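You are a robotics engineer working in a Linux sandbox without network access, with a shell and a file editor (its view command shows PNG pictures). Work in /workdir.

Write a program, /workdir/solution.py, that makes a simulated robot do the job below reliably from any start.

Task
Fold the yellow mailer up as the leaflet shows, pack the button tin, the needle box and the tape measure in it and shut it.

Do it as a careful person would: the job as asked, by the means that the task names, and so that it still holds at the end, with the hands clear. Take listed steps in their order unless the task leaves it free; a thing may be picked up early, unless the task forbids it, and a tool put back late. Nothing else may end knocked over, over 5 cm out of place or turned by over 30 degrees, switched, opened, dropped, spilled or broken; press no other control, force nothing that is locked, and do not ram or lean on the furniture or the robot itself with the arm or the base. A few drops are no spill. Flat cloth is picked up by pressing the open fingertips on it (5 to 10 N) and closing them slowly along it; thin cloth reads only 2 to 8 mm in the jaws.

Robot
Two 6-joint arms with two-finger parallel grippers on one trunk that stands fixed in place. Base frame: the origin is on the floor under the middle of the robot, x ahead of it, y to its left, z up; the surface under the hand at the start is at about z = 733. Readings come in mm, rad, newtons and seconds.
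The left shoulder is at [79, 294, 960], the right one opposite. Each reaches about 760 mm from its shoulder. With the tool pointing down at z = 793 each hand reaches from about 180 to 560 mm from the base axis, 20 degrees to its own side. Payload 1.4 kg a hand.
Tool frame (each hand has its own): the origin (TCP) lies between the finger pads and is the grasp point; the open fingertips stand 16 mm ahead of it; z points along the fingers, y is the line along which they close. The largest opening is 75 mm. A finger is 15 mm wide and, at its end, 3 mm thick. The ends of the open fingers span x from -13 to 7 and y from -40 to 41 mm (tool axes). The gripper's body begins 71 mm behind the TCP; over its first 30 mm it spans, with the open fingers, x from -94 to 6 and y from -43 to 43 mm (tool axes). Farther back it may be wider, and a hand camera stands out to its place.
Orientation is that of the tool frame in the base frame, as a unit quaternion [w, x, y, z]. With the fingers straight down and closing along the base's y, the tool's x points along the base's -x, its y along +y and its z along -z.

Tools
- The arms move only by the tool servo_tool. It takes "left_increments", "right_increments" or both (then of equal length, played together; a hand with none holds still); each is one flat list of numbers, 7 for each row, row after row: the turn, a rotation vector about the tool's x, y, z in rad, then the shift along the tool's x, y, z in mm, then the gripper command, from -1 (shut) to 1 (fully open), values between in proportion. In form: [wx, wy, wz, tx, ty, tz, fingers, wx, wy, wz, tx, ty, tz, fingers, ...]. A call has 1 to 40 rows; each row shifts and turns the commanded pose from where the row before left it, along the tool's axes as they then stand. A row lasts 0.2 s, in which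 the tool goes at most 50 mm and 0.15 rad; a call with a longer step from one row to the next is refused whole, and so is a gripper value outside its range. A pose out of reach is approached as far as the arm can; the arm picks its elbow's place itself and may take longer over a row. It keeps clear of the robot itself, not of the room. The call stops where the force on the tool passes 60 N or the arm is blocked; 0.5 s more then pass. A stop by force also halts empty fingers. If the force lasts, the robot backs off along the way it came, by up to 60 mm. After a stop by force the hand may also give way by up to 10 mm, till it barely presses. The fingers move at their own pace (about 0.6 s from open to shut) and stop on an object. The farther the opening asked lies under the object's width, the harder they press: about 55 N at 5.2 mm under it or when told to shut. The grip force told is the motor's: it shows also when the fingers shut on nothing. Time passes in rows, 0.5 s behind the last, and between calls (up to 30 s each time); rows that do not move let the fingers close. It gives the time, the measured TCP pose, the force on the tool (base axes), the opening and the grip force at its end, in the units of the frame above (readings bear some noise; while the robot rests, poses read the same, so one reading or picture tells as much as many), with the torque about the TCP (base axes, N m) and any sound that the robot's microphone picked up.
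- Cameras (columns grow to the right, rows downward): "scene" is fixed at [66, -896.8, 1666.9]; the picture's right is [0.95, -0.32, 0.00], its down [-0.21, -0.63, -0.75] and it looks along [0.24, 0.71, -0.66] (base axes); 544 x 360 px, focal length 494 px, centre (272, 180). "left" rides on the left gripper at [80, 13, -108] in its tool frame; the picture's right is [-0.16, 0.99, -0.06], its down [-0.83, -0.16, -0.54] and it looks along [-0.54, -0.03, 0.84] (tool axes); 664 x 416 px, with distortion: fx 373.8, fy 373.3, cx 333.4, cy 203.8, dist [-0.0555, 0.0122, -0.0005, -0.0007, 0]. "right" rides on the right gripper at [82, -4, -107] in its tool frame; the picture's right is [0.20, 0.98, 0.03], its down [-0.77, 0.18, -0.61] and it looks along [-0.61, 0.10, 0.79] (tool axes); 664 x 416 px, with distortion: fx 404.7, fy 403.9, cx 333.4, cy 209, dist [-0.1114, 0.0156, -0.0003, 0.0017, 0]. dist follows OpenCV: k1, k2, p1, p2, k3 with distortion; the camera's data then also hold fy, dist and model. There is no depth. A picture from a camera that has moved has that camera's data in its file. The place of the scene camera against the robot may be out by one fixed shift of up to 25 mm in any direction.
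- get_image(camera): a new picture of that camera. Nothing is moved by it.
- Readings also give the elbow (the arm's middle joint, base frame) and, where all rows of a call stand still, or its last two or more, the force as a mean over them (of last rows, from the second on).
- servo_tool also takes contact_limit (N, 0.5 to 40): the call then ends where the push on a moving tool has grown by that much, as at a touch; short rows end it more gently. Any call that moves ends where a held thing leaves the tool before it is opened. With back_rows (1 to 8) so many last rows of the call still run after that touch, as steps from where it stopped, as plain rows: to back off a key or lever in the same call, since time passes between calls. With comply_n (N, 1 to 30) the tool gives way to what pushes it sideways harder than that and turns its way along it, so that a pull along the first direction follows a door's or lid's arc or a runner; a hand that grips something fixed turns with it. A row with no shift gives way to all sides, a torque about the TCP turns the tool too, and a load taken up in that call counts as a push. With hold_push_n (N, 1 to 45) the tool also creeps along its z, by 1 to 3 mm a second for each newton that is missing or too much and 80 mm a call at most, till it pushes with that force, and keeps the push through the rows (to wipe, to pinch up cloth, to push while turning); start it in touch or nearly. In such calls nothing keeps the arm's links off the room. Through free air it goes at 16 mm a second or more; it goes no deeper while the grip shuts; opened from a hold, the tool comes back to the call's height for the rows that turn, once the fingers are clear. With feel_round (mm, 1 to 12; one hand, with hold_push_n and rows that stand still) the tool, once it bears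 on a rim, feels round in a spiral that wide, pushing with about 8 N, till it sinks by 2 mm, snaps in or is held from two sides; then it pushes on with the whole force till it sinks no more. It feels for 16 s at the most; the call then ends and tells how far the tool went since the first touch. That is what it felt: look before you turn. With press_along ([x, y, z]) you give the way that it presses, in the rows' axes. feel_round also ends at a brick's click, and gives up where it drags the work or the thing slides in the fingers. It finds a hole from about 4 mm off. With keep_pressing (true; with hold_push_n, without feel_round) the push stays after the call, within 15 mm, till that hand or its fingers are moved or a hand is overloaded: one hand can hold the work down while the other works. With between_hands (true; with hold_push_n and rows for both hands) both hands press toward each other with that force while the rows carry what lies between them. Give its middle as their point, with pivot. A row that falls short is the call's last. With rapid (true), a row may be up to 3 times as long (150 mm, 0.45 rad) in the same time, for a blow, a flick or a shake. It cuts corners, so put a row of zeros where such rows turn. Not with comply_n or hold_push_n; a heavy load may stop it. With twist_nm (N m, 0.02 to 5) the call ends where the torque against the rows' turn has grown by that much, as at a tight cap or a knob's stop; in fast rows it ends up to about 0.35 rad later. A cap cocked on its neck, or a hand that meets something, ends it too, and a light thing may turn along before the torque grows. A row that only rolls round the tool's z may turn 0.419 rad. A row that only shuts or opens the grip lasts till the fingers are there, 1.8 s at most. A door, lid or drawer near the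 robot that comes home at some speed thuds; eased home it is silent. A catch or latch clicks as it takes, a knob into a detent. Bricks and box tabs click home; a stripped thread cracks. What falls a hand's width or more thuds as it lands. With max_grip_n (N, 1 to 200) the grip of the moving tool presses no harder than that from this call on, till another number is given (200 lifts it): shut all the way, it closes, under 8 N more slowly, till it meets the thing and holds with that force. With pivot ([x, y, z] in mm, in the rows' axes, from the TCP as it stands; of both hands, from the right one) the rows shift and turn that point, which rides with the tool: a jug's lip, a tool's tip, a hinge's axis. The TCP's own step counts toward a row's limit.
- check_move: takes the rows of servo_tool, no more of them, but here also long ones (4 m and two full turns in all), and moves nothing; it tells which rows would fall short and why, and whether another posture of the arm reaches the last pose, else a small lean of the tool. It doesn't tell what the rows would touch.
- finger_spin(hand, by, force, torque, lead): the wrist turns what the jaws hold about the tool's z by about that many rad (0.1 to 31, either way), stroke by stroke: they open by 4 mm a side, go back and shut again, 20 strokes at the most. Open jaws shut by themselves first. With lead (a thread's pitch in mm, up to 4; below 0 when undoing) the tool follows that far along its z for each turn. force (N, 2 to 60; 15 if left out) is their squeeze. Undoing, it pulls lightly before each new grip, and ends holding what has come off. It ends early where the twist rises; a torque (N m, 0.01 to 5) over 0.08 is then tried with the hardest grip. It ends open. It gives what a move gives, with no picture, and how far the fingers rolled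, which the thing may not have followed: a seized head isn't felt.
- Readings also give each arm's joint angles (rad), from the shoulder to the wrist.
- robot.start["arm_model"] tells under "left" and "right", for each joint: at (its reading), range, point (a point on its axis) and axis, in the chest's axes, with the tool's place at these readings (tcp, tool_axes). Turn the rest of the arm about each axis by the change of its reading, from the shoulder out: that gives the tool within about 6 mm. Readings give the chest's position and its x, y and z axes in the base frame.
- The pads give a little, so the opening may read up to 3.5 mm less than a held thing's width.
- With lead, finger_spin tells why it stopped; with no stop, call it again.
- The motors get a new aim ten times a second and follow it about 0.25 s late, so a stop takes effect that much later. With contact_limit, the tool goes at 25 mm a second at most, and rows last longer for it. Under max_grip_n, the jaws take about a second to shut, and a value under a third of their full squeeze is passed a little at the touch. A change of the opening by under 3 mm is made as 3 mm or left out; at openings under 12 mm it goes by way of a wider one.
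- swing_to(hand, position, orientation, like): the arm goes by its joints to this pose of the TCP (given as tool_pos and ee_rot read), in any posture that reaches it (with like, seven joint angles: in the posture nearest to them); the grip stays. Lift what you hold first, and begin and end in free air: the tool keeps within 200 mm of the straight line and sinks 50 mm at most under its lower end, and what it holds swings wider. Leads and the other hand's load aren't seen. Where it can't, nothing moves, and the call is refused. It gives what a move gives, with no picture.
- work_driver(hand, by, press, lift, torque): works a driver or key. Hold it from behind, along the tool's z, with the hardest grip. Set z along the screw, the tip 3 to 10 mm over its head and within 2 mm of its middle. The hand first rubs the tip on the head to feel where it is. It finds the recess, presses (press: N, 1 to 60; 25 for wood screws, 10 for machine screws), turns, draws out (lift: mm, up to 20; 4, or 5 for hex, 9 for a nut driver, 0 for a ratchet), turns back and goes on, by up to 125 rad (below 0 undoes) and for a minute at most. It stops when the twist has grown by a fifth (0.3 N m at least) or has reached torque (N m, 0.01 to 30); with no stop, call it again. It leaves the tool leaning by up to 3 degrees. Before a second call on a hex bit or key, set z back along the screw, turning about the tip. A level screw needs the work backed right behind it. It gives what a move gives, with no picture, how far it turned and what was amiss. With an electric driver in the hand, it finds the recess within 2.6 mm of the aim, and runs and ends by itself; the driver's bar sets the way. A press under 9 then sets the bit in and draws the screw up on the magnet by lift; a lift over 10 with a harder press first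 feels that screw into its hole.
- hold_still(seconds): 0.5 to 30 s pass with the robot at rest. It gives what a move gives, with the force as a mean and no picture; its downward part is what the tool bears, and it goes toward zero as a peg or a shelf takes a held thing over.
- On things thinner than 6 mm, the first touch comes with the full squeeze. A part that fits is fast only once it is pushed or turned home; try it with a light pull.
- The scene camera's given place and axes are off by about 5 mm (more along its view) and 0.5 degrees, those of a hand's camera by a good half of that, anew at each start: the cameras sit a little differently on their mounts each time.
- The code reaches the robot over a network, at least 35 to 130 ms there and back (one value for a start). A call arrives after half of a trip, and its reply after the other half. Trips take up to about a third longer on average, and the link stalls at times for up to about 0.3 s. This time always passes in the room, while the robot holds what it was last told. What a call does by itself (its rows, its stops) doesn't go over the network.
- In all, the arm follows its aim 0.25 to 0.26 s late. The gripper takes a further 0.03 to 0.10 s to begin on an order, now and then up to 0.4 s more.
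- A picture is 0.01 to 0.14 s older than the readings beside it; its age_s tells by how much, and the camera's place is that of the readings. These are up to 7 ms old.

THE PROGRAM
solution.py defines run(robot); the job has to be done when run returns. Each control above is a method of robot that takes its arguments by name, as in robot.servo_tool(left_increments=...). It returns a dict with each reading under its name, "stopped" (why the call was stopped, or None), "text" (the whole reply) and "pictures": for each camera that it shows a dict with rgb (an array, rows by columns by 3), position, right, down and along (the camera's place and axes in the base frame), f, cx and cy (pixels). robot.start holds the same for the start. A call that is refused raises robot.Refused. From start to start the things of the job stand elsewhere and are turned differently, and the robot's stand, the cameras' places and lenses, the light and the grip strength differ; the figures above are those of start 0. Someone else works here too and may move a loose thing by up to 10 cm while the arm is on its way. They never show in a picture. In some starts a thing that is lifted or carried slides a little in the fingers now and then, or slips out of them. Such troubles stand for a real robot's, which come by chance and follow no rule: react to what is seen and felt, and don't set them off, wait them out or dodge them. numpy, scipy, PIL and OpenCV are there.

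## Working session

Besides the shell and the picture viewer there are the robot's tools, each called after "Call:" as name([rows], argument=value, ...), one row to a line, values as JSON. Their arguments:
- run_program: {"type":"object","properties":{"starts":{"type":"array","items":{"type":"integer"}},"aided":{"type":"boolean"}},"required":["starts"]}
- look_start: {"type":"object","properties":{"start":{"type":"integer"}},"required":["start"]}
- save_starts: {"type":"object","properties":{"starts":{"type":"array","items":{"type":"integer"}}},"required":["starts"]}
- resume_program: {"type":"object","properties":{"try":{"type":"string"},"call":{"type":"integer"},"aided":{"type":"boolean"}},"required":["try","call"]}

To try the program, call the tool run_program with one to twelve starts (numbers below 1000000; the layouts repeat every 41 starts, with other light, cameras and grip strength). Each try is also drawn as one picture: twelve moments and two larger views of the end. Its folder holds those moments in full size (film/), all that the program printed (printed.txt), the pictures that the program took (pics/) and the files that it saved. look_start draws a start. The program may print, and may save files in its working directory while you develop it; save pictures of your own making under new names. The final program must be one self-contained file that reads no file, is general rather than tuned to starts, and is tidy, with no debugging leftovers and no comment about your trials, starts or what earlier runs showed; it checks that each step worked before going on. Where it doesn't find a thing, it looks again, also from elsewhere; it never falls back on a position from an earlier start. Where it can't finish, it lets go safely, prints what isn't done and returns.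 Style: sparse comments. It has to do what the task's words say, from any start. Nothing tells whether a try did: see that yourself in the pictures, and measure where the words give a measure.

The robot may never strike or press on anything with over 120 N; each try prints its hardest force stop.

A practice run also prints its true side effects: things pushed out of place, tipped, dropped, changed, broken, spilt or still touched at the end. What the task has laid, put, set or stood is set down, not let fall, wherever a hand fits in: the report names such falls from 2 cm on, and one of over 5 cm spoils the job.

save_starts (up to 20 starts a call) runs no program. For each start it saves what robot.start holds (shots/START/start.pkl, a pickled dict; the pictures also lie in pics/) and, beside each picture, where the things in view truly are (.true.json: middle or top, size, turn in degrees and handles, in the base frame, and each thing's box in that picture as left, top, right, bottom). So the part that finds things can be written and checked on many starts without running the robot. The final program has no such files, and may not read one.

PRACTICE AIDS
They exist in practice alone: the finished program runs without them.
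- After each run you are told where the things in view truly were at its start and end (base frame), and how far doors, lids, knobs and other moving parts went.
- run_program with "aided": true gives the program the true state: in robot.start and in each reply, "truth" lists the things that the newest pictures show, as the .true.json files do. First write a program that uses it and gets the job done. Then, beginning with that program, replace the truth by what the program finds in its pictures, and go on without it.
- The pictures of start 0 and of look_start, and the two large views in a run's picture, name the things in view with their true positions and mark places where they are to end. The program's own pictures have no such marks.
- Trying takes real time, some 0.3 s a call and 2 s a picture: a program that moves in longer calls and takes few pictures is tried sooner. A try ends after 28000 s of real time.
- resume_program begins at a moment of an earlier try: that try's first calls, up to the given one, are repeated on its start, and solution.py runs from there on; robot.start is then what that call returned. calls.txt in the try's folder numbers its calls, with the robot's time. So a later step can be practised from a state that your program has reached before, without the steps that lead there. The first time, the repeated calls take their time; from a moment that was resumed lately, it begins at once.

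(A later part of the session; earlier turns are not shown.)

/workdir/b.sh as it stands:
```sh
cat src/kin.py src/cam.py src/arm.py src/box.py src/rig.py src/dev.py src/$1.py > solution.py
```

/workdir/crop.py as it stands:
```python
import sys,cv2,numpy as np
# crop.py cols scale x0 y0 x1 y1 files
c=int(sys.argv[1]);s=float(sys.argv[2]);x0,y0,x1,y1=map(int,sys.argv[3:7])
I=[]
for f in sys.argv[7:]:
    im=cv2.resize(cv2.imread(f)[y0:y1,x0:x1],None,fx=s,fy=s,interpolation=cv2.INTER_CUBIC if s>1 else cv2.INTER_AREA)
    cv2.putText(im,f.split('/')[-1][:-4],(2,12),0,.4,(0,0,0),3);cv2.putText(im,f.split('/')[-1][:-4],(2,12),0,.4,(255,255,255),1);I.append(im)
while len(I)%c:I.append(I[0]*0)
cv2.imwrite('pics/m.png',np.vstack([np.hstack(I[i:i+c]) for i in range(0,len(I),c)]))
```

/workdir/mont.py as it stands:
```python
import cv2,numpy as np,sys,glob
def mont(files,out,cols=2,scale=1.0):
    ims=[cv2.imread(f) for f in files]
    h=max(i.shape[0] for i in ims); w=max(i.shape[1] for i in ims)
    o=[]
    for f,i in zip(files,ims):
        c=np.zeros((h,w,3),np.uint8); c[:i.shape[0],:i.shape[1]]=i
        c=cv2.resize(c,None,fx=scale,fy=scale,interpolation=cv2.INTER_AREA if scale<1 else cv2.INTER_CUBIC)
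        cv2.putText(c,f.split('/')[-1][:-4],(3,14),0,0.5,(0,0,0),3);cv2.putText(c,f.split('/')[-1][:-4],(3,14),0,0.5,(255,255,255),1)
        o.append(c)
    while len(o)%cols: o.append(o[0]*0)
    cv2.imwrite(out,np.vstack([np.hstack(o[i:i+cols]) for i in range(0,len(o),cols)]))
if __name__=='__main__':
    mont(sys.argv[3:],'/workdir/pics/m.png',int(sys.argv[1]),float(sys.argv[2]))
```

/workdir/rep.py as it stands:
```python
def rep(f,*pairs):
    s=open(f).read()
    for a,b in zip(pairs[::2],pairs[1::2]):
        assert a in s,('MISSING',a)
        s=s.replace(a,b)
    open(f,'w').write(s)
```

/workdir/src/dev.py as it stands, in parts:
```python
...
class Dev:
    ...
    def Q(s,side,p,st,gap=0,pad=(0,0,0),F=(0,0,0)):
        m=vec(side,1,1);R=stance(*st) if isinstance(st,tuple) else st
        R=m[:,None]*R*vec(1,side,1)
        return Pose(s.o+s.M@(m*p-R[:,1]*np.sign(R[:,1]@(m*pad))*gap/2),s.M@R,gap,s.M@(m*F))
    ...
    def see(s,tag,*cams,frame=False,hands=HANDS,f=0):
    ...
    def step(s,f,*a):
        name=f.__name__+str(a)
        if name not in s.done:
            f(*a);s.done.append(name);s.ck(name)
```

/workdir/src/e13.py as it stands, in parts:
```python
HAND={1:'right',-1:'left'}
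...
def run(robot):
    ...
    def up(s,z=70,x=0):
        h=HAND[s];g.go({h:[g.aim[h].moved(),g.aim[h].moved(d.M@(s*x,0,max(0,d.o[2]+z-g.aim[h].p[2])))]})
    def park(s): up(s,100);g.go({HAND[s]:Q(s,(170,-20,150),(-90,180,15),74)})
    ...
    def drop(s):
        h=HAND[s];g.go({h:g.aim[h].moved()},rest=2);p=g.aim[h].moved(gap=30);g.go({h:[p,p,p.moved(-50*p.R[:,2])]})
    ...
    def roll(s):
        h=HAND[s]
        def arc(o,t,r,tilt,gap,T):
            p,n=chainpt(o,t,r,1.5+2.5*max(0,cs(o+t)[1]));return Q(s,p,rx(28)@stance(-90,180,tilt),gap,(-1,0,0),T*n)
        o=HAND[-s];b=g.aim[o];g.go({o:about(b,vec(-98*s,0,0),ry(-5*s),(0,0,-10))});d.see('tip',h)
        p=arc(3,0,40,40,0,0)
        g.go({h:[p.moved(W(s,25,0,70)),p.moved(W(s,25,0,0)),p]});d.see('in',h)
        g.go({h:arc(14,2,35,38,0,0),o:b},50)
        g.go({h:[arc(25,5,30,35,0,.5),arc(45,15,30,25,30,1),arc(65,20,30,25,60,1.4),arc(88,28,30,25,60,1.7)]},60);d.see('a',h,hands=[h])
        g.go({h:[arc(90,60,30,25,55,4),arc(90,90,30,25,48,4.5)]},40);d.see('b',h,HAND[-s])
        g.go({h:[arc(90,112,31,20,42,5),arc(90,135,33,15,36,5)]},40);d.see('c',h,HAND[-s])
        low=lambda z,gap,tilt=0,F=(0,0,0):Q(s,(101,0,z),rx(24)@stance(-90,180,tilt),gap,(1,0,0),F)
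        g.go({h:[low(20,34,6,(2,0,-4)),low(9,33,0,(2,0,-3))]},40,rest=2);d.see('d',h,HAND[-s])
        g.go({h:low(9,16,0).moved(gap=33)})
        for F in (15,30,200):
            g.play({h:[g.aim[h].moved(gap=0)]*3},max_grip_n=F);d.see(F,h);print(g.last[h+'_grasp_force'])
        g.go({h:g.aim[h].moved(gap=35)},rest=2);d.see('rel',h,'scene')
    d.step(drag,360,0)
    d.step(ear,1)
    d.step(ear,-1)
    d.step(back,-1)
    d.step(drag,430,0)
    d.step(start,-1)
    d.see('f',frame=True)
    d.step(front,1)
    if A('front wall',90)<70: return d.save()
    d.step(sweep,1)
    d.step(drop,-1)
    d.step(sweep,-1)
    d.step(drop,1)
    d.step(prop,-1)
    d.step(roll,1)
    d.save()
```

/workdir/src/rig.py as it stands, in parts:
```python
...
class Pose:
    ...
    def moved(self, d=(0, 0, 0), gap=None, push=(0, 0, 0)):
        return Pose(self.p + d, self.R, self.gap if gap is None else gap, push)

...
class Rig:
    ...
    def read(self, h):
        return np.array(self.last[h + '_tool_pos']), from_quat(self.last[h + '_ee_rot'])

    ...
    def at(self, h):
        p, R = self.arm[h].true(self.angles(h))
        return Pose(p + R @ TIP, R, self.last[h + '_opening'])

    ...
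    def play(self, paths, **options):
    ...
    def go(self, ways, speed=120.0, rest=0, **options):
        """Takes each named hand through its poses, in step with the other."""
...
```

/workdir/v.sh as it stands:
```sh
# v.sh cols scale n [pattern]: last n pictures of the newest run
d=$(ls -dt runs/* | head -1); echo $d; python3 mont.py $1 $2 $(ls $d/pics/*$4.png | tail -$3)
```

View /workdir/pics/m.png

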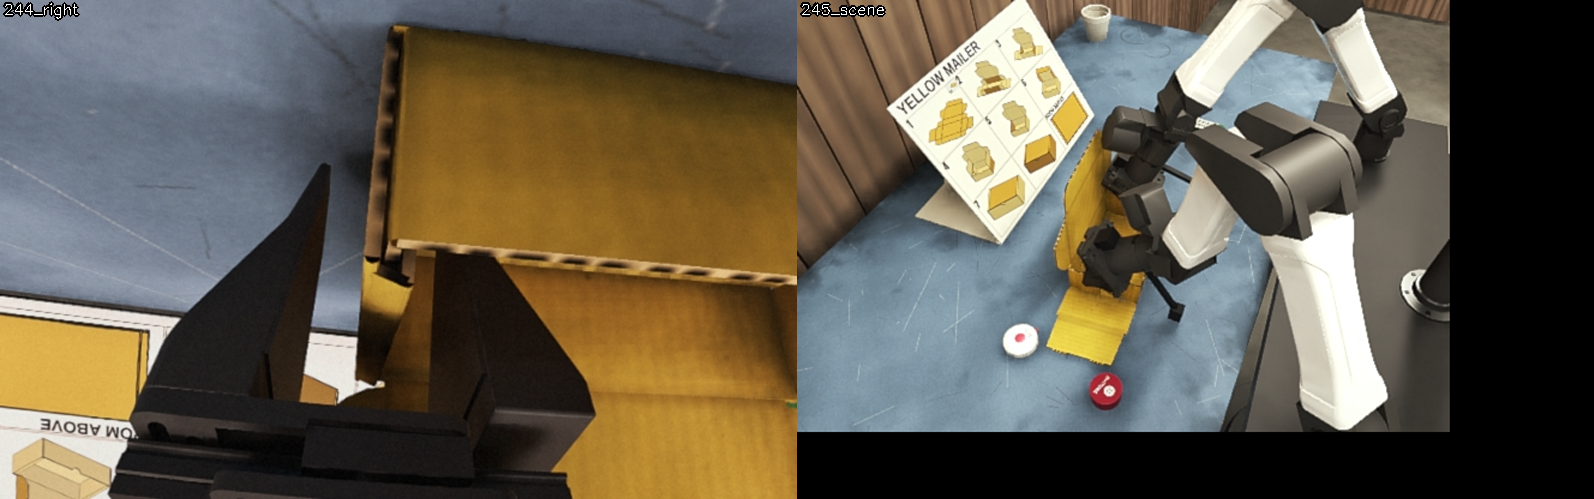

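```bash
cd /workdir && python3 - <<'E'
from rep import rep
rep('src/e13.py',"""    d.step(drag,360,0)
""","""    def peek(s):
        h=HAND[s];up(s,110);g.go({h:Q(s,(40,-5,70),(-150,30,8),74)});d.see('peek',h,hands=[])
    def seat(s):
        h=HAND[s];up(s,100);drop(-s);park(-s);peek(s)
        q=lambda z,F=0:Q(s,(92,0,z),(-90,90,24),0,F=(0,0,-F))
        g.go({h:[q(90),q(63)]})
        for F in (6,14,24):
            g.go({h:q(59,F)},rest=3);d.see(F,h,hands=[h])
        g.go({h:[q(59),q(90)]});peek(s)
    d.step(drag,360,0)
""","""    d.step(roll,1)
""","""    d.step(roll,1)
    d.step(seat,1)
""")
E
sh b.sh e13 && python3 dry.py 37 | tail -c 200
```

```text
k(-1,)> ; drag {'cc': 20}; <drag(430, 0)> ; <start(-1,)> ; (1.6, -0.2)
<front(1,)> ; <sweep(1,)> ; <drop(-1,)> ; <sweep(-1,)> ; <drop(1,)> ; <prop(-1,)> ; 0.0
0.0
0.0
<roll(1,)> ; <seat(1,)> ; end ; 
```

Call:
resume_program(try="045_start37", call=208, aided=true)

```text
start 37: the program ran to its end; ended at 351 s after 21 calls; force stops 0; side effects: none; picture: runs/046_start37/film.png
truly, at the start (base frame, mm): yellow mailer middle [350.0, -85.0, 741.0], turned -92.0 degrees; button tin middle [355.0, 258.0, 751.0], turned 73.0 degrees; yellow mailer inside top [354.0, -86.0, 742.0], turned -92.0 degrees; needle box middle [380.0, -393.0, 750.0], turned -5.0 degrees; tape measure middle [513.0, 229.0, 748.0], turned -30.0 degrees; yellow mailer left front ear middle [268.0, 38.0, 741.0], turned to -0.0 degrees (shut 90.0, open 0.0); yellow mailer left wall top middle [355.0, 71.0, 741.0], turned to 0.0 degrees (shut 90.0, open 0.0); yellow mailer left outer wall middle [354.0, 41.0, 741.0], turned to -0.0 degrees (shut 90.0, open 0.0); yellow mailer left inner wall middle [356.0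, 102.0, 741.0], turned to 0.0 degrees (shut 90.0, open 0.0); yellow mailer right front ear middle [261.0, -203.0, 741.0], turned to -0.0 degrees (shut 90.0, open 0.0); yellow mailer right outer wall middle [346.0, -211.0, 741.0], turned to -0.0 degrees (shut 90.0, open 0.0); yellow mailer front wall middle [264.0, -83.0, 741.0], turned to 0.0 degrees (shut 90.0, open 0.0); yellow mailer right wall top middle [345.0, -242.0, 741.0], turned to 0.0 degrees (shut 90.0, open 0.0); yellow mailer right inner wall middle [344.0, -272.0, 741.0], turned to 0.0 degrees (shut 90.0, open 0.0); yellow mailer left back ear middle [439.0, 33.0, 741.0], turned to 0.0 degrees (shut 90.0, open 0.0); yellow mailer right back ear middle [431.0, -209.0, 741.0], turned to 0.0 degrees (shut 90.0, open 0.0)
truly, at the end (base frame, mm): yellow mailer middle [431.0, -29.0, 741.0], turned -84.0 degrees; button tin middle [355.0, 258.0, 751.0], turned 73.0 degrees; yellow mailer inside top [435.0, -29.0, 742.0], turned -84.0 degrees; needle box middle [380.0, -393.0, 750.0], turned -5.0 degrees; tape measure middle [513.0, 229.0, 748.0], turned -30.0 degrees; yellow mailer front wall middle [368.0, -36.0, 768.0], turned to 81.9 degrees (shut 90.0, open 0.0); yellow mailer right inner wall middle [441.0, -134.0, 801.0], turned to 55.8 degrees (shut 90.0, open 0.0); yellow mailer back wall middle [508.0, -22.0, 761.0], turned to 48.0 degrees (shut 90.0, open 0.0); yellow mailer right front ear middle [403.0, -124.0, 770.0], turned to 97.5 degrees (shut 90.0, open 0.0); yellow mailer right back ear middle [497.0, -116.0, 778.0], turned to 94.7 degrees (shut 90.0, open 0.0); yellow mailer left front ear middle [385.0, 61.0, 770.0], turned to 91.5 degrees (shut 90.0, open 0.0); yellow mailer right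 outer wall middle [442.0, -144.0, 763.0], turned to 52.7 degrees (shut 90.0, open 0.0); yellow mailer left back ear middle [478.0, 72.0, 778.0], turned to 87.5 degrees (shut 90.0, open 0.0); yellow mailer lid middle [564.0, -16.0, 825.0], turned to 0.2 degrees (shut 90.0, open 0.0); yellow mailer left outer wall middle [419.0, 96.0, 741.0], turned to 0.4 degrees (shut 90.0, open 0.0); yellow mailer left inner wall middle [413.0, 157.0, 742.0], turned to -0.0 degrees (shut 90.0, open 0.0)
truly, parts that move: yellow mailer left front ear turns from 90 (shut) to 0 (open) degrees: -0 at the start, -0 to 91.7 on the way, 91.5 at the end; yellow mailer left wall top turns from 90 (shut) to 0 (open) degrees: 0 at the start, 0 to 0.3 on the way, 0.3 at the end; yellow mailer left outer wall turns from 90 (shut) to 0 (open) degrees: -0 at the start, -0 to 4.8 on the way, 0.4 at the end; yellow mailer left inner wall turns from 90 (shut) to 0 (open) degrees: 0 at the start, 0 to 0 on the way, -0 at the end; yellow mailer right front ear turns from 90 (shut) to 0 (open) degrees: -0 at the start, -0 to 123 on the way, 97.5 at the end; yellow mailer right outer wall turns from 90 (shut) to 0 (open) degrees: -0 at the start, -0 to 93.8 on the way, 52.7 at the end; yellow mailer front wall turns from 90 (shut) to 0 (open) degrees: 0 at the start, 0 to 82.5 on the way, 81.9 at the end; yellow mailer right wall top turns from 90 (shut) to 0 (open) degrees: 0 at the start, 0 to 98.2 on the way, 49.6 at the end
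f |  | box (-2,1,2) -86 0 | l e(1,-2,-2) F(0,-3,14) g2 r e(0,-2,0) F(0,1,0) g35
peek | b=47 lid=0 RfE=87 Rin=57 Rout=48 | box (1,-4,2) -87 0 |
6 | Rout=53 Rtop=48 | box (-2,3,2) -85 0 | r e(-7,7,15) F(0,-2,11) g0
14 | b=71 RbE=154 RfE=118 Rin=55 Rout=93 | box (33,-9,2) -85 0 | r e(-15,-5,-7) F(-2,0,11) g0
24 | b=72 RbE=156 RfE=123 | box (33,-9,2) -85 0 | r e(-14,-7,-8) F(-2,1,19) g0
peek | b=48 RbE=95 RfE=98 Rout=53 | box (34,-5,2) -84 0 |
CK seat(1,) 229
```

```bash
cd /workdir && sh v.sh 3 0.9 5
```

```text
runs/046_start37
```

View /workdir/pics/m.png

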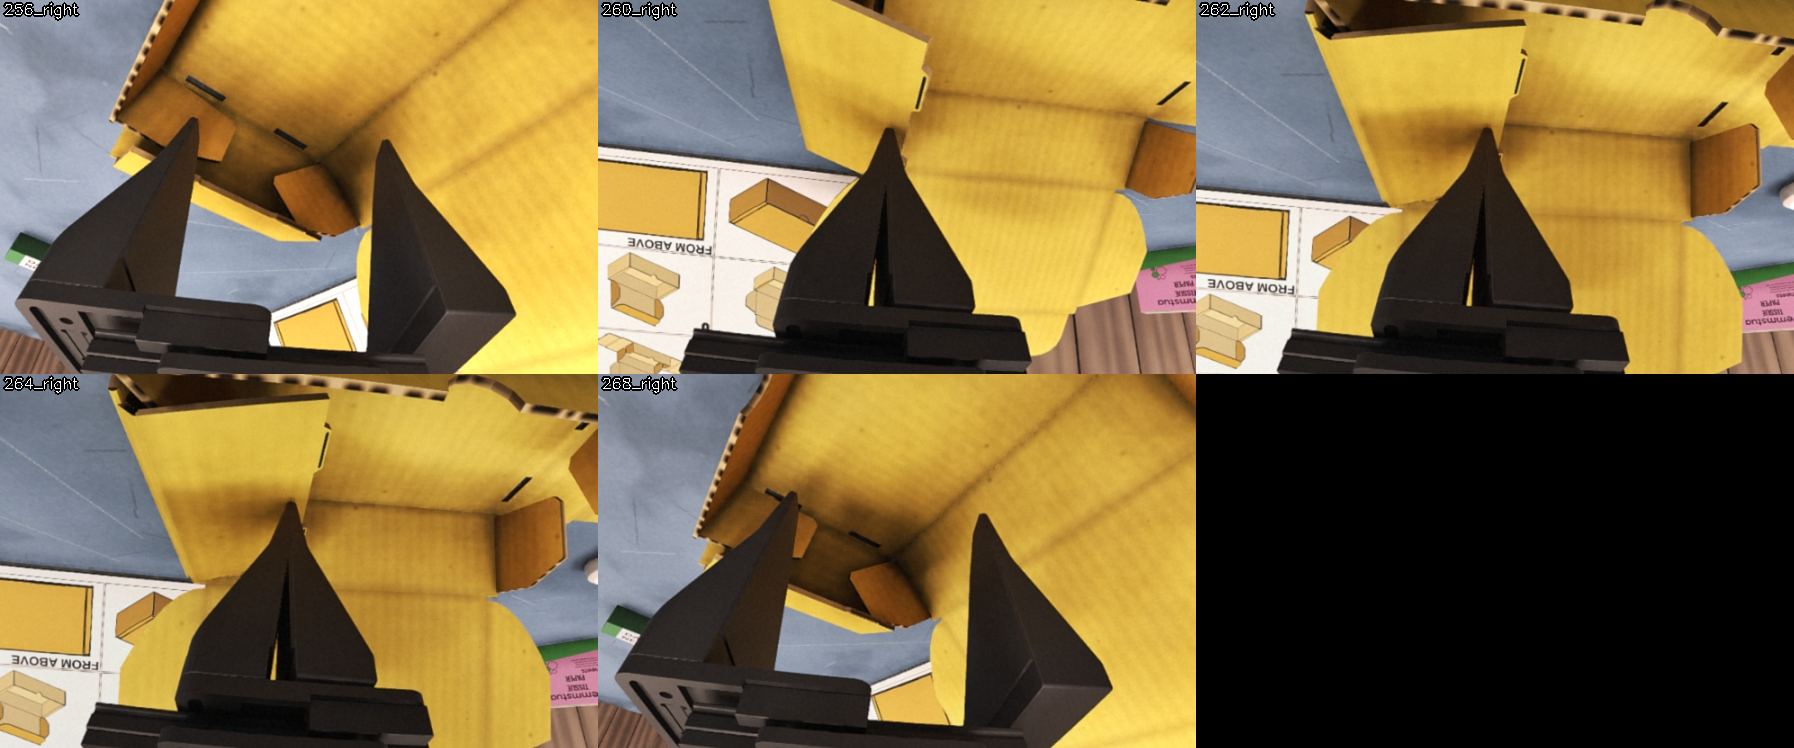

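```bash
cd /workdir && python3 crop.py 2 5 330 60 400 200 runs/046_start37/pics/260_right.png runs/046_start37/pics/262_right.png; python3 - <<'E'
from rep import rep
rep('src/e13.py',"""        for F in (15,30,200):
            g.play({h:[g.aim[h].moved(gap=0)]*3},max_grip_n=F);d.see(F,h);print(g.last[h+'_grasp_force'])
        g.go({h:g.aim[h].moved(gap=35)},rest=2);d.see('rel',h,'scene')
""","""    def lock(s):
        h=HAND[s];g.go({h:g.aim[h].moved((0,0,5))})
        for F in (30,12,6):
            g.play({h:[g.aim[h].moved(gap=0)]*8},max_grip_n=F);d.see(F,h,hands=[h]);print(g.last[h+'_grasp_force'],g.last[h+'_opening'])
        for F in (6,12,18):
            g.go({h:g.aim[h].moved(push=(0,0,-F))},rest=3);d.see(-F,h,hands=[h])
        g.go({h:g.at(h).moved(gap=0)},rest=2)
        g.go({h:g.aim[h].moved(gap=35)},rest=2,max_grip_n=200);d.see('rel',h,hands=[h])
""","h=HAND[s];up(s,100);drop(-s);park(-s);peek(s)","h=HAND[s];up(s,70);d.see('up',h,hands=[])","[q(90),q(63)]","[q(70),q(63)]",";peek(s)\n    d.step",";d.see('up',h,hands=[])\n    d.step","    d.step(seat,1)","    d.step(lock,1)\n    d.step(seat,1)")
E
sh b.sh e13 && python3 dry.py 37 | tail -c 100
```

```text
 ; <drop(1,)> ; <prop(-1,)> ; <roll(1,)> ; 0.0 0.0
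0.0 0.0
0.0 0.0
<lock(1,)> ; <seat(1,)> ; end ; 
```

View /workdir/pics/m.png

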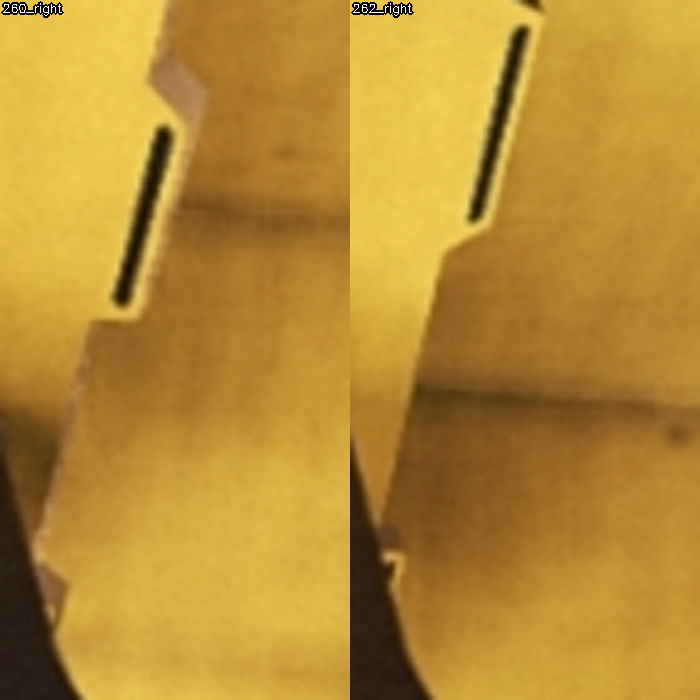

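Call:
resume_program(try="043_start37", call=180, aided=true)

```text
start 37: the program ran to its end; ended at 347 s after 48 calls; force stops 0; side effects: mk box left back ear is still touched; picture: runs/047_start37/film.png
truly, at the start (base frame, mm): yellow mailer middle [350.0, -85.0, 741.0], turned -92.0 degrees; button tin middle [355.0, 258.0, 751.0], turned 73.0 degrees; yellow mailer inside top [354.0, -86.0, 742.0], turned -92.0 degrees; needle box middle [380.0, -393.0, 750.0], turned -5.0 degrees; tape measure middle [513.0, 229.0, 748.0], turned -30.0 degrees; yellow mailer left front ear middle [268.0, 38.0, 741.0], turned to -0.0 degrees (shut 90.0, open 0.0); yellow mailer left wall top middle [355.0, 71.0, 741.0], turned to 0.0 degrees (shut 90.0, open 0.0); yellow mailer left outer wall middle [354.0, 41.0, 741.0], turned to -0.0 degrees (shut 90.0, open 0.0); yellow mailer left inner wall middle [356.0, 102.0, 741.0], turned to 0.0 degrees (shut 90.0, open 0.0); yellow mailer right front ear middle [261.0, -203.0, 741.0], turned to -0.0 degrees (shut 90.0, open 0.0); yellow mailer right outer wall middle [346.0, -211.0, 741.0], turned to -0.0 degrees (shut 90.0, open 0.0); yellow mailer front wall middle [264.0, -83.0, 741.0], turned to 0.0 degrees (shut 90.0, open 0.0); yellow mailer right wall top middle [345.0, -242.0, 741.0], turned to 0.0 degrees (shut 90.0, open 0.0); yellow mailer right inner wall middle [344.0, -272.0, 741.0], turned to 0.0 degrees (shut 90.0, open 0.0); yellow mailer left back ear middle [439.0, 33.0, 741.0], turned to 0.0 degrees (shut 90.0, open 0.0); yellow mailer right back ear middle [431.0, -209.0, 741.0], turned to 0.0 degrees (shut 90.0, open 0.0)
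truly, at the end (base frame, mm): yellow mailer middle [436.0, 4.0, 741.0], turned -85.0 degrees; button tin middle [355.0, 258.0, 751.0], turned 73.0 degrees; yellow mailer inside top [440.0, 5.0, 742.0], turned -85.0 degrees; needle box middle [380.0, -393.0, 750.0], turned -5.0 degrees; tape measure middle [513.0, 229.0, 748.0], turned -30.0 degrees; yellow mailer left back ear middle [460.0, 103.0, 766.0], turned to 87.5 degrees (shut 90.0, open 0.0); yellow mailer left outer wall middle [425.0, 130.0, 741.0], turned to 0.8 degrees (shut 90.0, open 0.0); yellow mailer right wall top middle [444.0, -90.0, 797.0], turned to 69.8 degrees (shut 90.0, open 0.0); yellow mailer left front ear middle [392.0, 95.0, 770.0], turned to 91.6 degrees (shut 90.0, open 0.0); yellow mailer left wall top middle [422.0, 161.0, 742.0], turned to 0.3 degrees (shut 90.0, open 0.0); yellow mailer right lid wing middle [502.0, -97.0, 855.0], turned to 0.0 degrees (shut 90.0, open 0.0); yellow mailer right inner wall middle [444.0, -86.0, 771.0], turned to 108.2 degrees (shut 90.0, open 0.0); yellow mailer right outer wall middle [445.0, -94.0, 769.0], turned to 89.8 degrees (shut 90.0, open 0.0); yellow mailer left lid wing middle [484.0, 116.0, 855.0], turned to 0.0 degrees (shut 90.0, open 0.0); yellow mailer left inner wall middle [420.0, 191.0, 742.0], turned to -0.0 degrees (shut 90.0, open 0.0); yellow mailer back wall middle [494.0, 10.0, 768.0], turned to 91.4 degrees (shut 90.0, open 0.0)
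truly, parts that move: yellow mailer left front ear turns from 90 (shut) to 0 (open) degrees: -0 at the start, -0 to 91.7 on the way, 91.6 at the end; yellow mailer left wall top turns from 90 (shut) to 0 (open) degrees: 0 at the start, 0 to 0.3 on the way, 0.3 at the end; yellow mailer left outer wall turns from 90 (shut) to 0 (open) degrees: -0 at the start, -0 to 4.8 on the way, 0.8 at the end; yellow mailer left inner wall turns from 90 (shut) to 0 (open) degrees: 0 at the start, 0 to 0 on the way, -0 at the end; yellow mailer right front ear turns from 90 (shut) to 0 (open) degrees: -0 at the start, -0 to 97.3 on the way, 89.5 at the end; yellow mailer right outer wall turns from 90 (shut) to 0 (open) degrees: -0 at the start, -0 to 90.5 on the way, 89.8 at the end; yellow mailer front wall turns from 90 (shut) to 0 (open) degrees: 0 at the start, 0 to 86.1 on the way, 85.5 at the end; yellow mailer right wall top turns from 90 (shut) to 0 (open) degrees: 0 at the start, 0 to 98.1 on the way, 69.8 at the end
f |  | box (0,0,2) -87 0 | l e(3,-3,-3) F(1,-1,14) g2 r e(0,0,0) F(0,-1,0) g74
tip | Lout=5 | box (-1,0,10) -87 5 | l e(1,-1,-1) F(2,2,6) g2 r e(0,0,0) F(0,-2,0) g74
in |  | box (-1,0,10) -87 5 | l e(1,-2,-2) F(2,0,7) g2 r e(2,0,1) F(1,0,0) g0
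a | Lout=1 RbE=90 Rin=6 Rout=90 Rtop=8 | box (-2,0,2) -86 0 | r e(0,0,0) F(3,-4,1) g60
b | Rin=11 Rtop=82 | box (-2,0,2) -86 0 | l e(2,-2,-2) F(0,1,14) g2 r e(3,1,-2) F(-1,0,3) g49
c | RfE=91 Rin=51 Rout=89 Rtop=98 | box (-2,0,2) -86 0 | l e(2,-2,-2) F(0,-1,14) g2 r e(7,2,1) F(-1,0,4) g36
d | f=86 Rin=62 | box (-2,0,2) -86 0 | l e(2,-2,-2) F(0,-1,14) g2 r e(1,-3,-3) F(-2,-1,2) g34
CK roll(1,) 199
30 | LbE=87 Rin=110 Rout=90 Rtop=71 | box (-1,3,2) -85 0 | r e(0,0,4) F(0,0,0) g9
36.2 8.6
12 |  | box (-1,3,2) -85 0 | r e(0,0,4) F(-1,-1,0) g9
36.4 8.6
6 |  | box (-1,3,2) -85 0 | r e(0,0,4) F(-1,0,-1) g9
36.3 8.6
-6 |  | box (-1,3,2) -85 0 | r e(0,1,4) F(0,0,3) g9
-12 |  | box (-1,3,2) -85 0 | r e(-1,1,4) F(-1,0,11) g9
-18 |  | box (-1,3,2) -85 0 | r e(-1,1,5) F(-1,1,14) g9
rel | Rtop=70 | box (-1,3,2) -85 0 | r e(1,-2,-2) F(0,1,-1) g35
CK lock(1,) 216
up |  | box (-1,3,2) -85 0 |
6 |  | box (-1,3,2) -85 0 | r e(1,-1,3) F(1,0,10) g0
14 |  | box (-1,3,2) -85 0 | r e(1,0,4) F(1,0,16) g0
24 |  | box (-1,3,2) -85 0 | r e(2,-3,0) F(1,-1,24) g0
up |  | box (-1,3,2) -85 0 |
CK seat(1,) 228
```

```bash
cd /workdir && python3 - <<'E'
import pickle
L=pickle.load(open('runs/047_start37/log.pkl','rb'))
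for l in L:
    if l['tag']==30: print(l['read']['text'][:1500]); print(list(l['read']))
for l in L[-1:]:
    for t in l['truth']: print(t)
E
python3 crop.py 2 6 200 70 350 180 runs/046_start37/pics/256_right.png
```

```text
t: 319.6
left_tool_pos: [439.6, 92.4, 775.4]
left_ee_rot: [0.466, -0.02, 0.884, -0.009]
left_force: [-0.7, 0.5, 13.5]
left_mean force: [-0.62, -0.05, 14.13]
left_wrist_torque: [-0.12, -0.33, -0.02]
left_opening: 2.2
left_grasp_force: 55.9
left_joint angles: [0.656, 0.592, 0.0, 2.318, -0.625, 2.101, 0.456]
left_elbow: [192.9, 198.0, 1179.1]
right_tool_pos: [430.4, -89.2, 771.8]
right_ee_rot: [0.208, -0.033, 0.977, 0.018]
right_force: [0.1, 0.0, 0.3]
right_mean force: [-0.29, 0.01, 0.82]
right_wrist_torque: [-0.16, 0.05, 0.15]
right_opening: 8.6
right_grasp_force: 36.2
right_joint angles: [0.539, 0.641, 0.0, 1.866, 0.248, 1.738, 0.438]
right_elbow: [213.0, -209.0, 1172.2]
right joints allow a turn about the tool's z of: [1.571, -2.618]
chest position: [-0.1, 0.1, 959.8]
chest axes: [[1.0, 0.0, 0.0002], [0.0, 1.0, 0.0], [-0.0002, 0.0, 1.0]]
['stopped', 'text', 't', 'left_tool_pos', 'left_ee_rot', 'left_force', 'left_mean force', 'left_wrist_torque', 'left_opening', 'left_grasp_force', 'left_joint angles', 'left_elbow', 'right_tool_pos', 'right_ee_rot', 'right_force', 'right_mean force', 'right_wrist_torque', 'right_opening', 'right_grasp_force', 'right_joint angles', 'right_elbow', "right joints allow a turn about the tool's z of", 'chest position', 'chest axes']
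{'name': 'yellow mailer', 'centre': [436.0, 4.0, 741.0], 'size': [196.0, 118.0, 3.0], 'yaw': -85.0, 'tilt': 0, 'foot_top_z': [739.0, 742.0]}
{'name': 'button tin', 'centre': [355.0, 258.0, 751.0], 'size': [48.0, 48.0, 24.0], 'yaw': 73.0, 'tilt': 0, 'foot_top_z': [739.0, 764.0]}
{'name': 'yellow mailer inside', 'top': [440.0, 5.0, 742.0], 'size': [152.0, 91.0], 'yaw': -85.0}
{'name': 'needle box', 'centre': [380.0, -393.0, 750.0], 'size': [76.0, 32.0, 21.0], 'yaw': -5.0, 'tilt': 0, 'foot_top_z': [739.0, 761.0]}
{'name': 'tape measure', 'centre': [513.0, 229.0, 748.0], 'size': [54.0, 54.0, 18.0], 'yaw': -30.0, 'tilt': 0, 'foot_top_z': [739.0, 757.0]}
{'name': 'yellow mailer left back ear', 'centre': [460.0, 103.0, 766.0], 'handles': [[439.0, 102.0, 762.0]], 'moves': 'turns', 'axis': [-0.02, 0.0, 1.0], 'pivot': [486.0, 104.0, 769.0], 'now': 87.5, 'shut_open': [90.0, 0.0]}
{'name': 'yellow mailer left outer wall', 'centre': [425.0, 130.0, 741.0], 'moves': 'turns', 'axis': [1.0, 0.09, 0.0], 'pivot': [427.0, 102.0, 741.0], 'now': 0.8, 'shut_open': [90.0, 0.0]}
{'name': 'yellow mailer right wall top', 'centre': [444.0, -90.0, 797.0], 'moves': 'turns', 'axis': [-1.0, -0.09, 0.0], 'pivot': [445.0, -94.0, 796.0], 'now': 69.8, 'shut_open': [90.0, 0.0]}
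{'name': 'yellow mailer left front ear', 'centre': [392.0, 95.0, 770.0], 'handles': [[413.0, 96.0, 769.0]], 'moves': 'turns', 'axis': [0.12, 0.01, -0.99], 'pivot': [366.0, 94.0, 769.0], 'now': 91.6, 'shut_open': [90.0, 0.0]}
{'name': 'yellow mailer left wall top', 'centre': [422.0, 161.0, 742.0], 'moves': 'turns', 'axis': [1.0, 0.09, 0.0], 'pivot': [423.0, 157.0, 742.0], 'now': 0.3, 'shut_open': [90.0, 0.0]}
{'name': 'yellow mailer right lid wing', 'centre': [502.0, -97.0, 855.0], 'handles': [[504.0, -115.0, 867.0]], 'moves': 'turns', 'axis': [0.01, 0.0, -1.0], 'pivot': [500.0, -77.0, 852.0], 'now': 0.0, 'shut_open': [90.0, 0.0]}
{'name': 'yellow mailer right inner wall', 'centre': [444.0, -86.0, 771.0], 'handles': [[444.0, -86.0, 752.0]], 'moves': 'turns', 'axis': [-1.0, -0.09, 0.0], 'pivot': [444.0, -87.0, 798.0], 'now': 108.3, 'shut_open': [90.0, 0.0]}
{'name': 'yellow mailer right outer wall', 'centre': [445.0, -94.0, 769.0], 'moves': 'turns', 'axis': [-1.0, -0.09, 0.0], 'pivot': [445.0, -93.0, 741.0], 'now': 89.8, 'shut_open': [90.0, 0.0]}
{'name': 'yellow mailer left lid wing', 'centre': [484.0, 116.0, 855.0], 'handles': [[482.0, 134.0, 867.0]], 'moves': 'turns', 'axis': [-0.01, 0.0, 1.0], 'pivot': [485.0, 96.0, 852.0], 'now': 0.0, 'shut_open': [90.0, 0.0]}
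{'name': 'yellow mailer right back ear', 'centre': [476.0, -87.0, 766.0], 'handles': [[456.0, -89.0, 762.0]], 'moves': 'turns', 'axis': [0.02, 0.0, -1.0], 'pivot': [502.0, -85.0, 769.0], 'now': 89.6, 'shut_open': [90.0, 0.0]}
{'name': 'yellow mailer left inner wall', 'centre': [420.0, 191.0, 742.0], 'handles': [[418.0, 210.0, 743.0]], 'moves': 'turns', 'axis': [1.0, 0.09, 0.0], 'pivot': [422.0, 164.0, 742.0], 'now': -0.0, 'shut_open': [90.0, 0.0]}
```

View /workdir/pics/m.png

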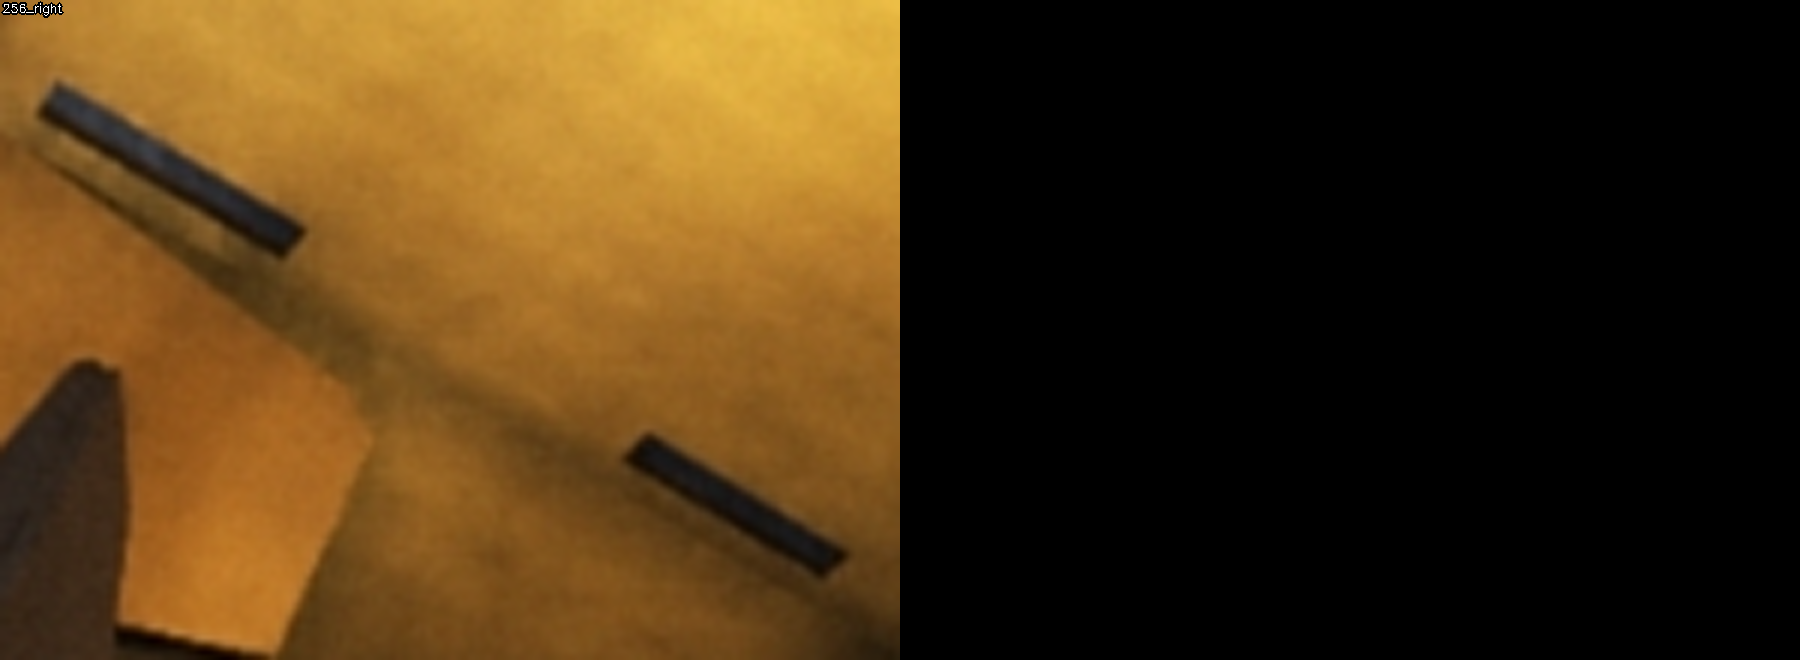

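```bash
cd /workdir && python3 - <<'E'
from rep import rep
rep('src/e13.py',"""    def peek(s):
""","""    def nudge(s):
        h=HAND[s]
        for F in (0,2,4,6,8,10):
            g.go({h:Q(s,(89,0,16),(-90,90,24),35,(-1,0,0),(F,0,-F))},rest=5);d.see(F,h,hands=[h]);print(A('right outer wall'),A('right wall top'),A('right inner wall'))
        g.go({h:Q(s,(95,0,16),(-90,90,24),35)},rest=5);d.see('rel',h,hands=[h]);print(A('right outer wall'),A('right wall top'),A('right inner wall'))
    def peek(s):
""","    d.step(seat,1)","    d.step(nudge,1)")
E
sh b.sh e13 && python3 dry.py 37 | tail -c 100
```

```text
0.0 0.0
0.0 0.0
0.0 0.0
<lock(1,)> ; 0 0 0
0 0 0
0 0 0
0 0 0
0 0 0
0 0 0
0 0 0
<nudge(1,)> ; end ; 
```

Call:
resume_program(try="047_start37", call=216, aided=true)

```text
start 37: the program ran to its end; ended at 350 s after 16 calls; force stops 0; side effects: mk box left back ear is still touched; mk box flap is still touched; picture: runs/048_start37/film.png
truly, at the start (base frame, mm): yellow mailer middle [350.0, -85.0, 741.0], turned -92.0 degrees; button tin middle [355.0, 258.0, 751.0], turned 73.0 degrees; yellow mailer inside top [354.0, -86.0, 742.0], turned -92.0 degrees; needle box middle [380.0, -393.0, 750.0], turned -5.0 degrees; tape measure middle [513.0, 229.0, 748.0], turned -30.0 degrees; yellow mailer left front ear middle [268.0, 38.0, 741.0], turned to -0.0 degrees (shut 90.0, open 0.0); yellow mailer left wall top middle [355.0, 71.0, 741.0], turned to 0.0 degrees (shut 90.0, open 0.0); yellow mailer left outer wall middle [354.0, 41.0, 741.0], turned to -0.0 degrees (shut 90.0, open 0.0); yellow mailer left inner wall middle [356.0, 102.0, 741.0], turned to 0.0 degrees (shut 90.0, open 0.0); yellow mailer right front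 ear middle [261.0, -203.0, 741.0], turned to -0.0 degrees (shut 90.0, open 0.0); yellow mailer right outer wall middle [346.0, -211.0, 741.0], turned to -0.0 degrees (shut 90.0, open 0.0); yellow mailer front wall middle [264.0, -83.0, 741.0], turned to 0.0 degrees (shut 90.0, open 0.0); yellow mailer right wall top middle [345.0, -242.0, 741.0], turned to 0.0 degrees (shut 90.0, open 0.0); yellow mailer right inner wall middle [344.0, -272.0, 741.0], turned to 0.0 degrees (shut 90.0, open 0.0); yellow mailer left back ear middle [439.0, 33.0, 741.0], turned to 0.0 degrees (shut 90.0, open 0.0); yellow mailer right back ear middle [431.0, -209.0, 741.0], turned to 0.0 degrees (shut 90.0, open 0.0)
truly, at the end (base frame, mm): yellow mailer middle [436.0, -3.0, 741.0], turned -84.0 degrees; button tin middle [355.0, 258.0, 751.0], turned 73.0 degrees; needle box middle [380.0, -393.0, 750.0], turned -5.0 degrees; tape measure middle [513.0, 229.0, 748.0], turned -30.0 degrees; yellow mailer right inner wall middle [445.0, -94.0, 771.0], turned to 102.6 degrees (shut 90.0, open 0.0); yellow mailer right outer wall middle [446.0, -101.0, 769.0], turned to 89.7 degrees (shut 90.0, open 0.0); yellow mailer left back ear middle [458.0, 97.0, 766.0], turned to 85.1 degrees (shut 90.0, open 0.0); yellow mailer right front ear middle [410.0, -102.0, 770.0], turned to 89.5 degrees (shut 90.0, open 0.0); yellow mailer right wall top middle [446.0, -98.0, 797.0], turned to 76.4 degrees (shut 90.0, open 0.0); yellow mailer left outer wall middle [423.0, 122.0, 741.0], turned to 0.7 degrees (shut 90.0, open 0.0); yellow mailer left front ear middle [390.0, 87.0, 770.0], turned to 91.5 degrees (shut 90.0, open 0.0); yellow mailer left wall top middle [420.0, 153.0, 741.0], turned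 to 0.3 degrees (shut 90.0, open 0.0); yellow mailer left lid wing middle [483.0, 109.0, 855.0], turned to 0.0 degrees (shut 90.0, open 0.0); yellow mailer left inner wall middle [416.0, 183.0, 742.0], turned to -0.0 degrees (shut 90.0, open 0.0); yellow mailer back wall middle [494.0, 3.0, 769.0], turned to 91.4 degrees (shut 90.0, open 0.0); yellow mailer front wall middle [374.0, -10.0, 768.0], turned to 83.4 degrees (shut 90.0, open 0.0)
truly, parts that move: yellow mailer left front ear turns from 90 (shut) to 0 (open) degrees: -0 at the start, -0 to 91.7 on the way, 91.5 at the end; yellow mailer left wall top turns from 90 (shut) to 0 (open) degrees: 0 at the start, 0 to 0.3 on the way, 0.3 at the end; yellow mailer left outer wall turns from 90 (shut) to 0 (open) degrees: -0 at the start, -0 to 4.8 on the way, 0.7 at the end; yellow mailer left inner wall turns from 90 (shut) to 0 (open) degrees: 0 at the start, 0 to 0 on the way, -0 at the end; yellow mailer right front ear turns from 90 (shut) to 0 (open) degrees: -0 at the start, -0 to 97.3 on the way, 89.5 at the end; yellow mailer right outer wall turns from 90 (shut) to 0 (open) degrees: -0 at the start, -0 to 90.5 on the way, 89.7 at the end; yellow mailer front wall turns from 90 (shut) to 0 (open) degrees: 0 at the start, 0 to 85.5 on the way, 83.4 at the end; yellow mailer right wall top turns from 90 (shut) to 0 (open) degrees: 0 at the start, 0 to 98.1 on the way, 76.4 at the end
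f |  | box (-1,3,2) -85 0 | l e(1,-1,-2) F(1,-3,15) g2 r e(2,-2,-2) F(0,1,-1) g35
0 |  | box (0,1,2) -85 0 | r e(0,-3,-2) F(0,0,0) g35
89.9 69.4 109.0
2 |  | box (0,1,2) -85 0 | r e(0,-2,-2) F(-2,1,2) g35
89.9 69.4 109.0
4 |  | box (0,1,2) -85 0 | r e(-1,-3,-3) F(-4,0,2) g35
89.9 69.5 109.0
6 |  | box (0,1,2) -85 0 | r e(-2,-4,-4) F(-5,0,4) g35
89.9 69.5 109.0
8 | f=83 LbE=85 Rin=105 Rtop=75 | box (7,-1,2) -84 0 | r e(6,-6,-10) F(-7,1,2) g35
89.8 75.4 104.8
10 |  | box (7,-1,2) -84 0 | r e(6,-6,-9) F(-9,2,5) g35
89.8 76.2 104.1
rel | Rin=103 | box (7,-1,2) -84 0 | r e(3,-1,-2) F(1,0,0) g35
89.7 76.4 102.7
CK nudge(1,) 232
```

```bash
cd /workdir && python3 - <<'E'
from rep import rep
rep('src/e13.py',"    d.step(nudge,1)","    d.step(nudge,1)\n    d.step(seat,1)","for F in (6,14,24):\n            g.go({h:q(59,F)},rest=3);d.see(F,h,hands=[h])","for F in (2,6,12,20,28):\n            g.go({h:q(59,F)},rest=3);d.see(F,h,hands=[h]);print(A('right outer wall'),A('right wall top'),A('right inner wall'))","(92,0,z),(-90,90,24)","(92,-4,z),(-90,90,27)")
E
sh b.sh e13 && python3 dry.py 37 | tail -c 50
```

```text
0 0 0
0 0 0
0 0 0
0 0 0
0 0 0
<seat(1,)> ; end ; 
```

Call:
resume_program(try="048_start37", call=232, aided=true)

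```text
start 37: the program ran to its end; ended at 366 s after 17 calls; force stops 0; side effects: mk box left back ear is still touched; picture: runs/049_start37/film.png
truly, at the start (base frame, mm): yellow mailer middle [350.0, -85.0, 741.0], turned -92.0 degrees; button tin middle [355.0, 258.0, 751.0], turned 73.0 degrees; yellow mailer inside top [354.0, -86.0, 742.0], turned -92.0 degrees; needle box middle [380.0, -393.0, 750.0], turned -5.0 degrees; tape measure middle [513.0, 229.0, 748.0], turned -30.0 degrees; yellow mailer left front ear middle [268.0, 38.0, 741.0], turned to -0.0 degrees (shut 90.0, open 0.0); yellow mailer left wall top middle [355.0, 71.0, 741.0], turned to 0.0 degrees (shut 90.0, open 0.0); yellow mailer left outer wall middle [354.0, 41.0, 741.0], turned to -0.0 degrees (shut 90.0, open 0.0); yellow mailer left inner wall middle [356.0, 102.0, 741.0], turned to 0.0 degrees (shut 90.0, open 0.0); yellow mailer right front ear middle [261.0, -203.0, 741.0], turned to -0.0 degrees (shut 90.0, open 0.0); yellow mailer right outer wall middle [346.0, -211.0, 741.0], turned to -0.0 degrees (shut 90.0, open 0.0); yellow mailer front wall middle [264.0, -83.0, 741.0], turned to 0.0 degrees (shut 90.0, open 0.0); yellow mailer right wall top middle [345.0, -242.0, 741.0], turned to 0.0 degrees (shut 90.0, open 0.0); yellow mailer right inner wall middle [344.0, -272.0, 741.0], turned to 0.0 degrees (shut 90.0, open 0.0); yellow mailer left back ear middle [439.0, 33.0, 741.0], turned to 0.0 degrees (shut 90.0, open 0.0); yellow mailer right back ear middle [431.0, -209.0, 741.0], turned to 0.0 degrees (shut 90.0, open 0.0)
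truly, at the end (base frame, mm): yellow mailer middle [436.0, -3.0, 741.0], turned -84.0 degrees; button tin middle [355.0, 258.0, 751.0], turned 73.0 degrees; yellow mailer inside top [440.0, -3.0, 742.0], turned -84.0 degrees; needle box middle [380.0, -393.0, 750.0], turned -5.0 degrees; tape measure middle [513.0, 229.0, 748.0], turned -30.0 degrees; yellow mailer left back ear middle [458.0, 97.0, 766.0], turned to 84.9 degrees (shut 90.0, open 0.0); yellow mailer left outer wall middle [423.0, 122.0, 741.0], turned to 0.7 degrees (shut 90.0, open 0.0); yellow mailer right wall top middle [447.0, -98.0, 796.0], turned to 88.7 degrees (shut 90.0, open 0.0); yellow mailer left front ear middle [392.0, 87.0, 768.0], turned to 91.5 degrees (shut 90.0, open 0.0); yellow mailer left wall top middle [419.0, 153.0, 741.0], turned to 0.3 degrees (shut 90.0, open 0.0); yellow mailer right lid wing middle [506.0, -104.0, 855.0], turned to 0.0 degrees (shut 90.0, open 0.0); yellow mailer right inner wall middle [446.0, -94.0, 769.0], turned to 91.1 degrees (shut 90.0, open 0.0); yellow mailer right outer wall middle [447.0, -101.0, 769.0], turned to 89.5 degrees (shut 90.0, open 0.0); yellow mailer left lid wing middle [482.0, 109.0, 855.0], turned to 0.0 degrees (shut 90.0, open 0.0); yellow mailer left inner wall middle [416.0, 183.0, 742.0], turned to -0.0 degrees (shut 90.0, open 0.0); yellow mailer back wall middle [494.0, 3.0, 769.0], turned to 91.4 degrees (shut 90.0, open 0.0)
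truly, parts that move: yellow mailer left front ear turns from 90 (shut) to 0 (open) degrees: -0 at the start, -0 to 91.6 on the way, 91.5 at the end; yellow mailer left wall top turns from 90 (shut) to 0 (open) degrees: 0 at the start, 0 to 0.3 on the way, 0.3 at the end; yellow mailer left outer wall turns from 90 (shut) to 0 (open) degrees: -0 at the start, -0 to 0.8 on the way, 0.7 at the end; yellow mailer left inner wall turns from 90 (shut) to 0 (open) degrees: 0 at the start, 0 to 0 on the way, -0 at the end; yellow mailer right front ear turns from 90 (shut) to 0 (open) degrees: -0 at the start, -0 to 89.6 on the way, 89.5 at the end; yellow mailer right outer wall turns from 90 (shut) to 0 (open) degrees: -0 at the start, -0 to 89.9 on the way, 89.5 at the end; yellow mailer front wall turns from 90 (shut) to 0 (open) degrees: 0 at the start, 0 to 83.4 on the way, 83.4 at the end; yellow mailer right wall top turns from 90 (shut) to 0 (open) degrees: 0 at the start, 0 to 89.2 on the way, 88.7 at the end
f |  | box (7,-1,2) -84 0 | l e(7,-4,-2) F(1,-2,14) g2 r e(3,-1,-2) F(0,1,0) g35
up |  | box (0,0,2) -84 0 |
2 | Rin=100 Rtop=79 | box (0,0,2) -84 0 | r e(2,-2,3) F(1,-1,4) g0
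89.6 78.9 100.2
['heard: click, click']
6 | Rin=99 Rtop=80 | box (0,0,2) -84 0 | r e(2,-2,3) F(0,0,8) g0
89.6 80.5 98.7
12 |  | box (0,0,2) -84 0 | r e(2,-1,3) F(-1,-1,13) g0
89.6 80.5 98.7
20 | Rin=94 Rtop=86 | box (0,0,2) -84 0 | r e(1,-3,2) F(0,-1,22) g0
89.6 86.3 94.2
28 | Rin=91 Rtop=89 | box (0,0,2) -84 0 | r e(2,-4,-2) F(-1,1,26) g0
89.6 89.2 91.3
up |  | box (0,0,2) -84 0 |
CK seat(1,) 249
```

```bash
cd /workdir && python3 - <<'E'
from rep import rep
s=open('src/e13.py').read()
a=s.index("    def lock(s):");b=s.index("    def peek(s):")
s=s[:a]+"""    def lock(s):
        h=HAND[s]
        def tell(t): d.see(t,h,hands=[h]);print('   ',g.last[h+'_grasp_force'],g.last[h+'_opening'],A(h+' outer wall'),A(h+' wall top'),A(h+' inner wall'))
        g.play({h:[g.aim[h].moved(gap=0)]*4});tell('hard')
        g.play({h:[g.aim[h].moved(gap=14)]*2});tell('14')
        q=lambda z,gap,F=(0,0,0):Q(s,(95,-2,z),(-90,90,27),gap,F=F)
        g.go({h:q(14,14)});tell('up')
        g.play({h:[g.aim[h].moved(gap=0)]*8},max_grip_n=10);tell('soft')
        for F in (8,16,24):
            g.go({h:q(14,0,(3,0,-F))},rest=3);tell(-F)
        g.go({h:g.at(h).moved(gap=0)},rest=2)
        g.go({h:g.aim[h].moved(gap=35)},rest=2,max_grip_n=200);tell('rel')
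"""+s[b:]
s=s.replace("    d.step(nudge,1)\n","").replace("(2,6,12,20,28)","(6,20,28)")
open('src/e13.py','w').write(s)
E
sh b.sh e13 && python3 dry.py 37 | tail -c 50
```

```text
lock(1,)> ; 0 0 0
0 0 0
0 0 0
<seat(1,)> ; end ; 
```

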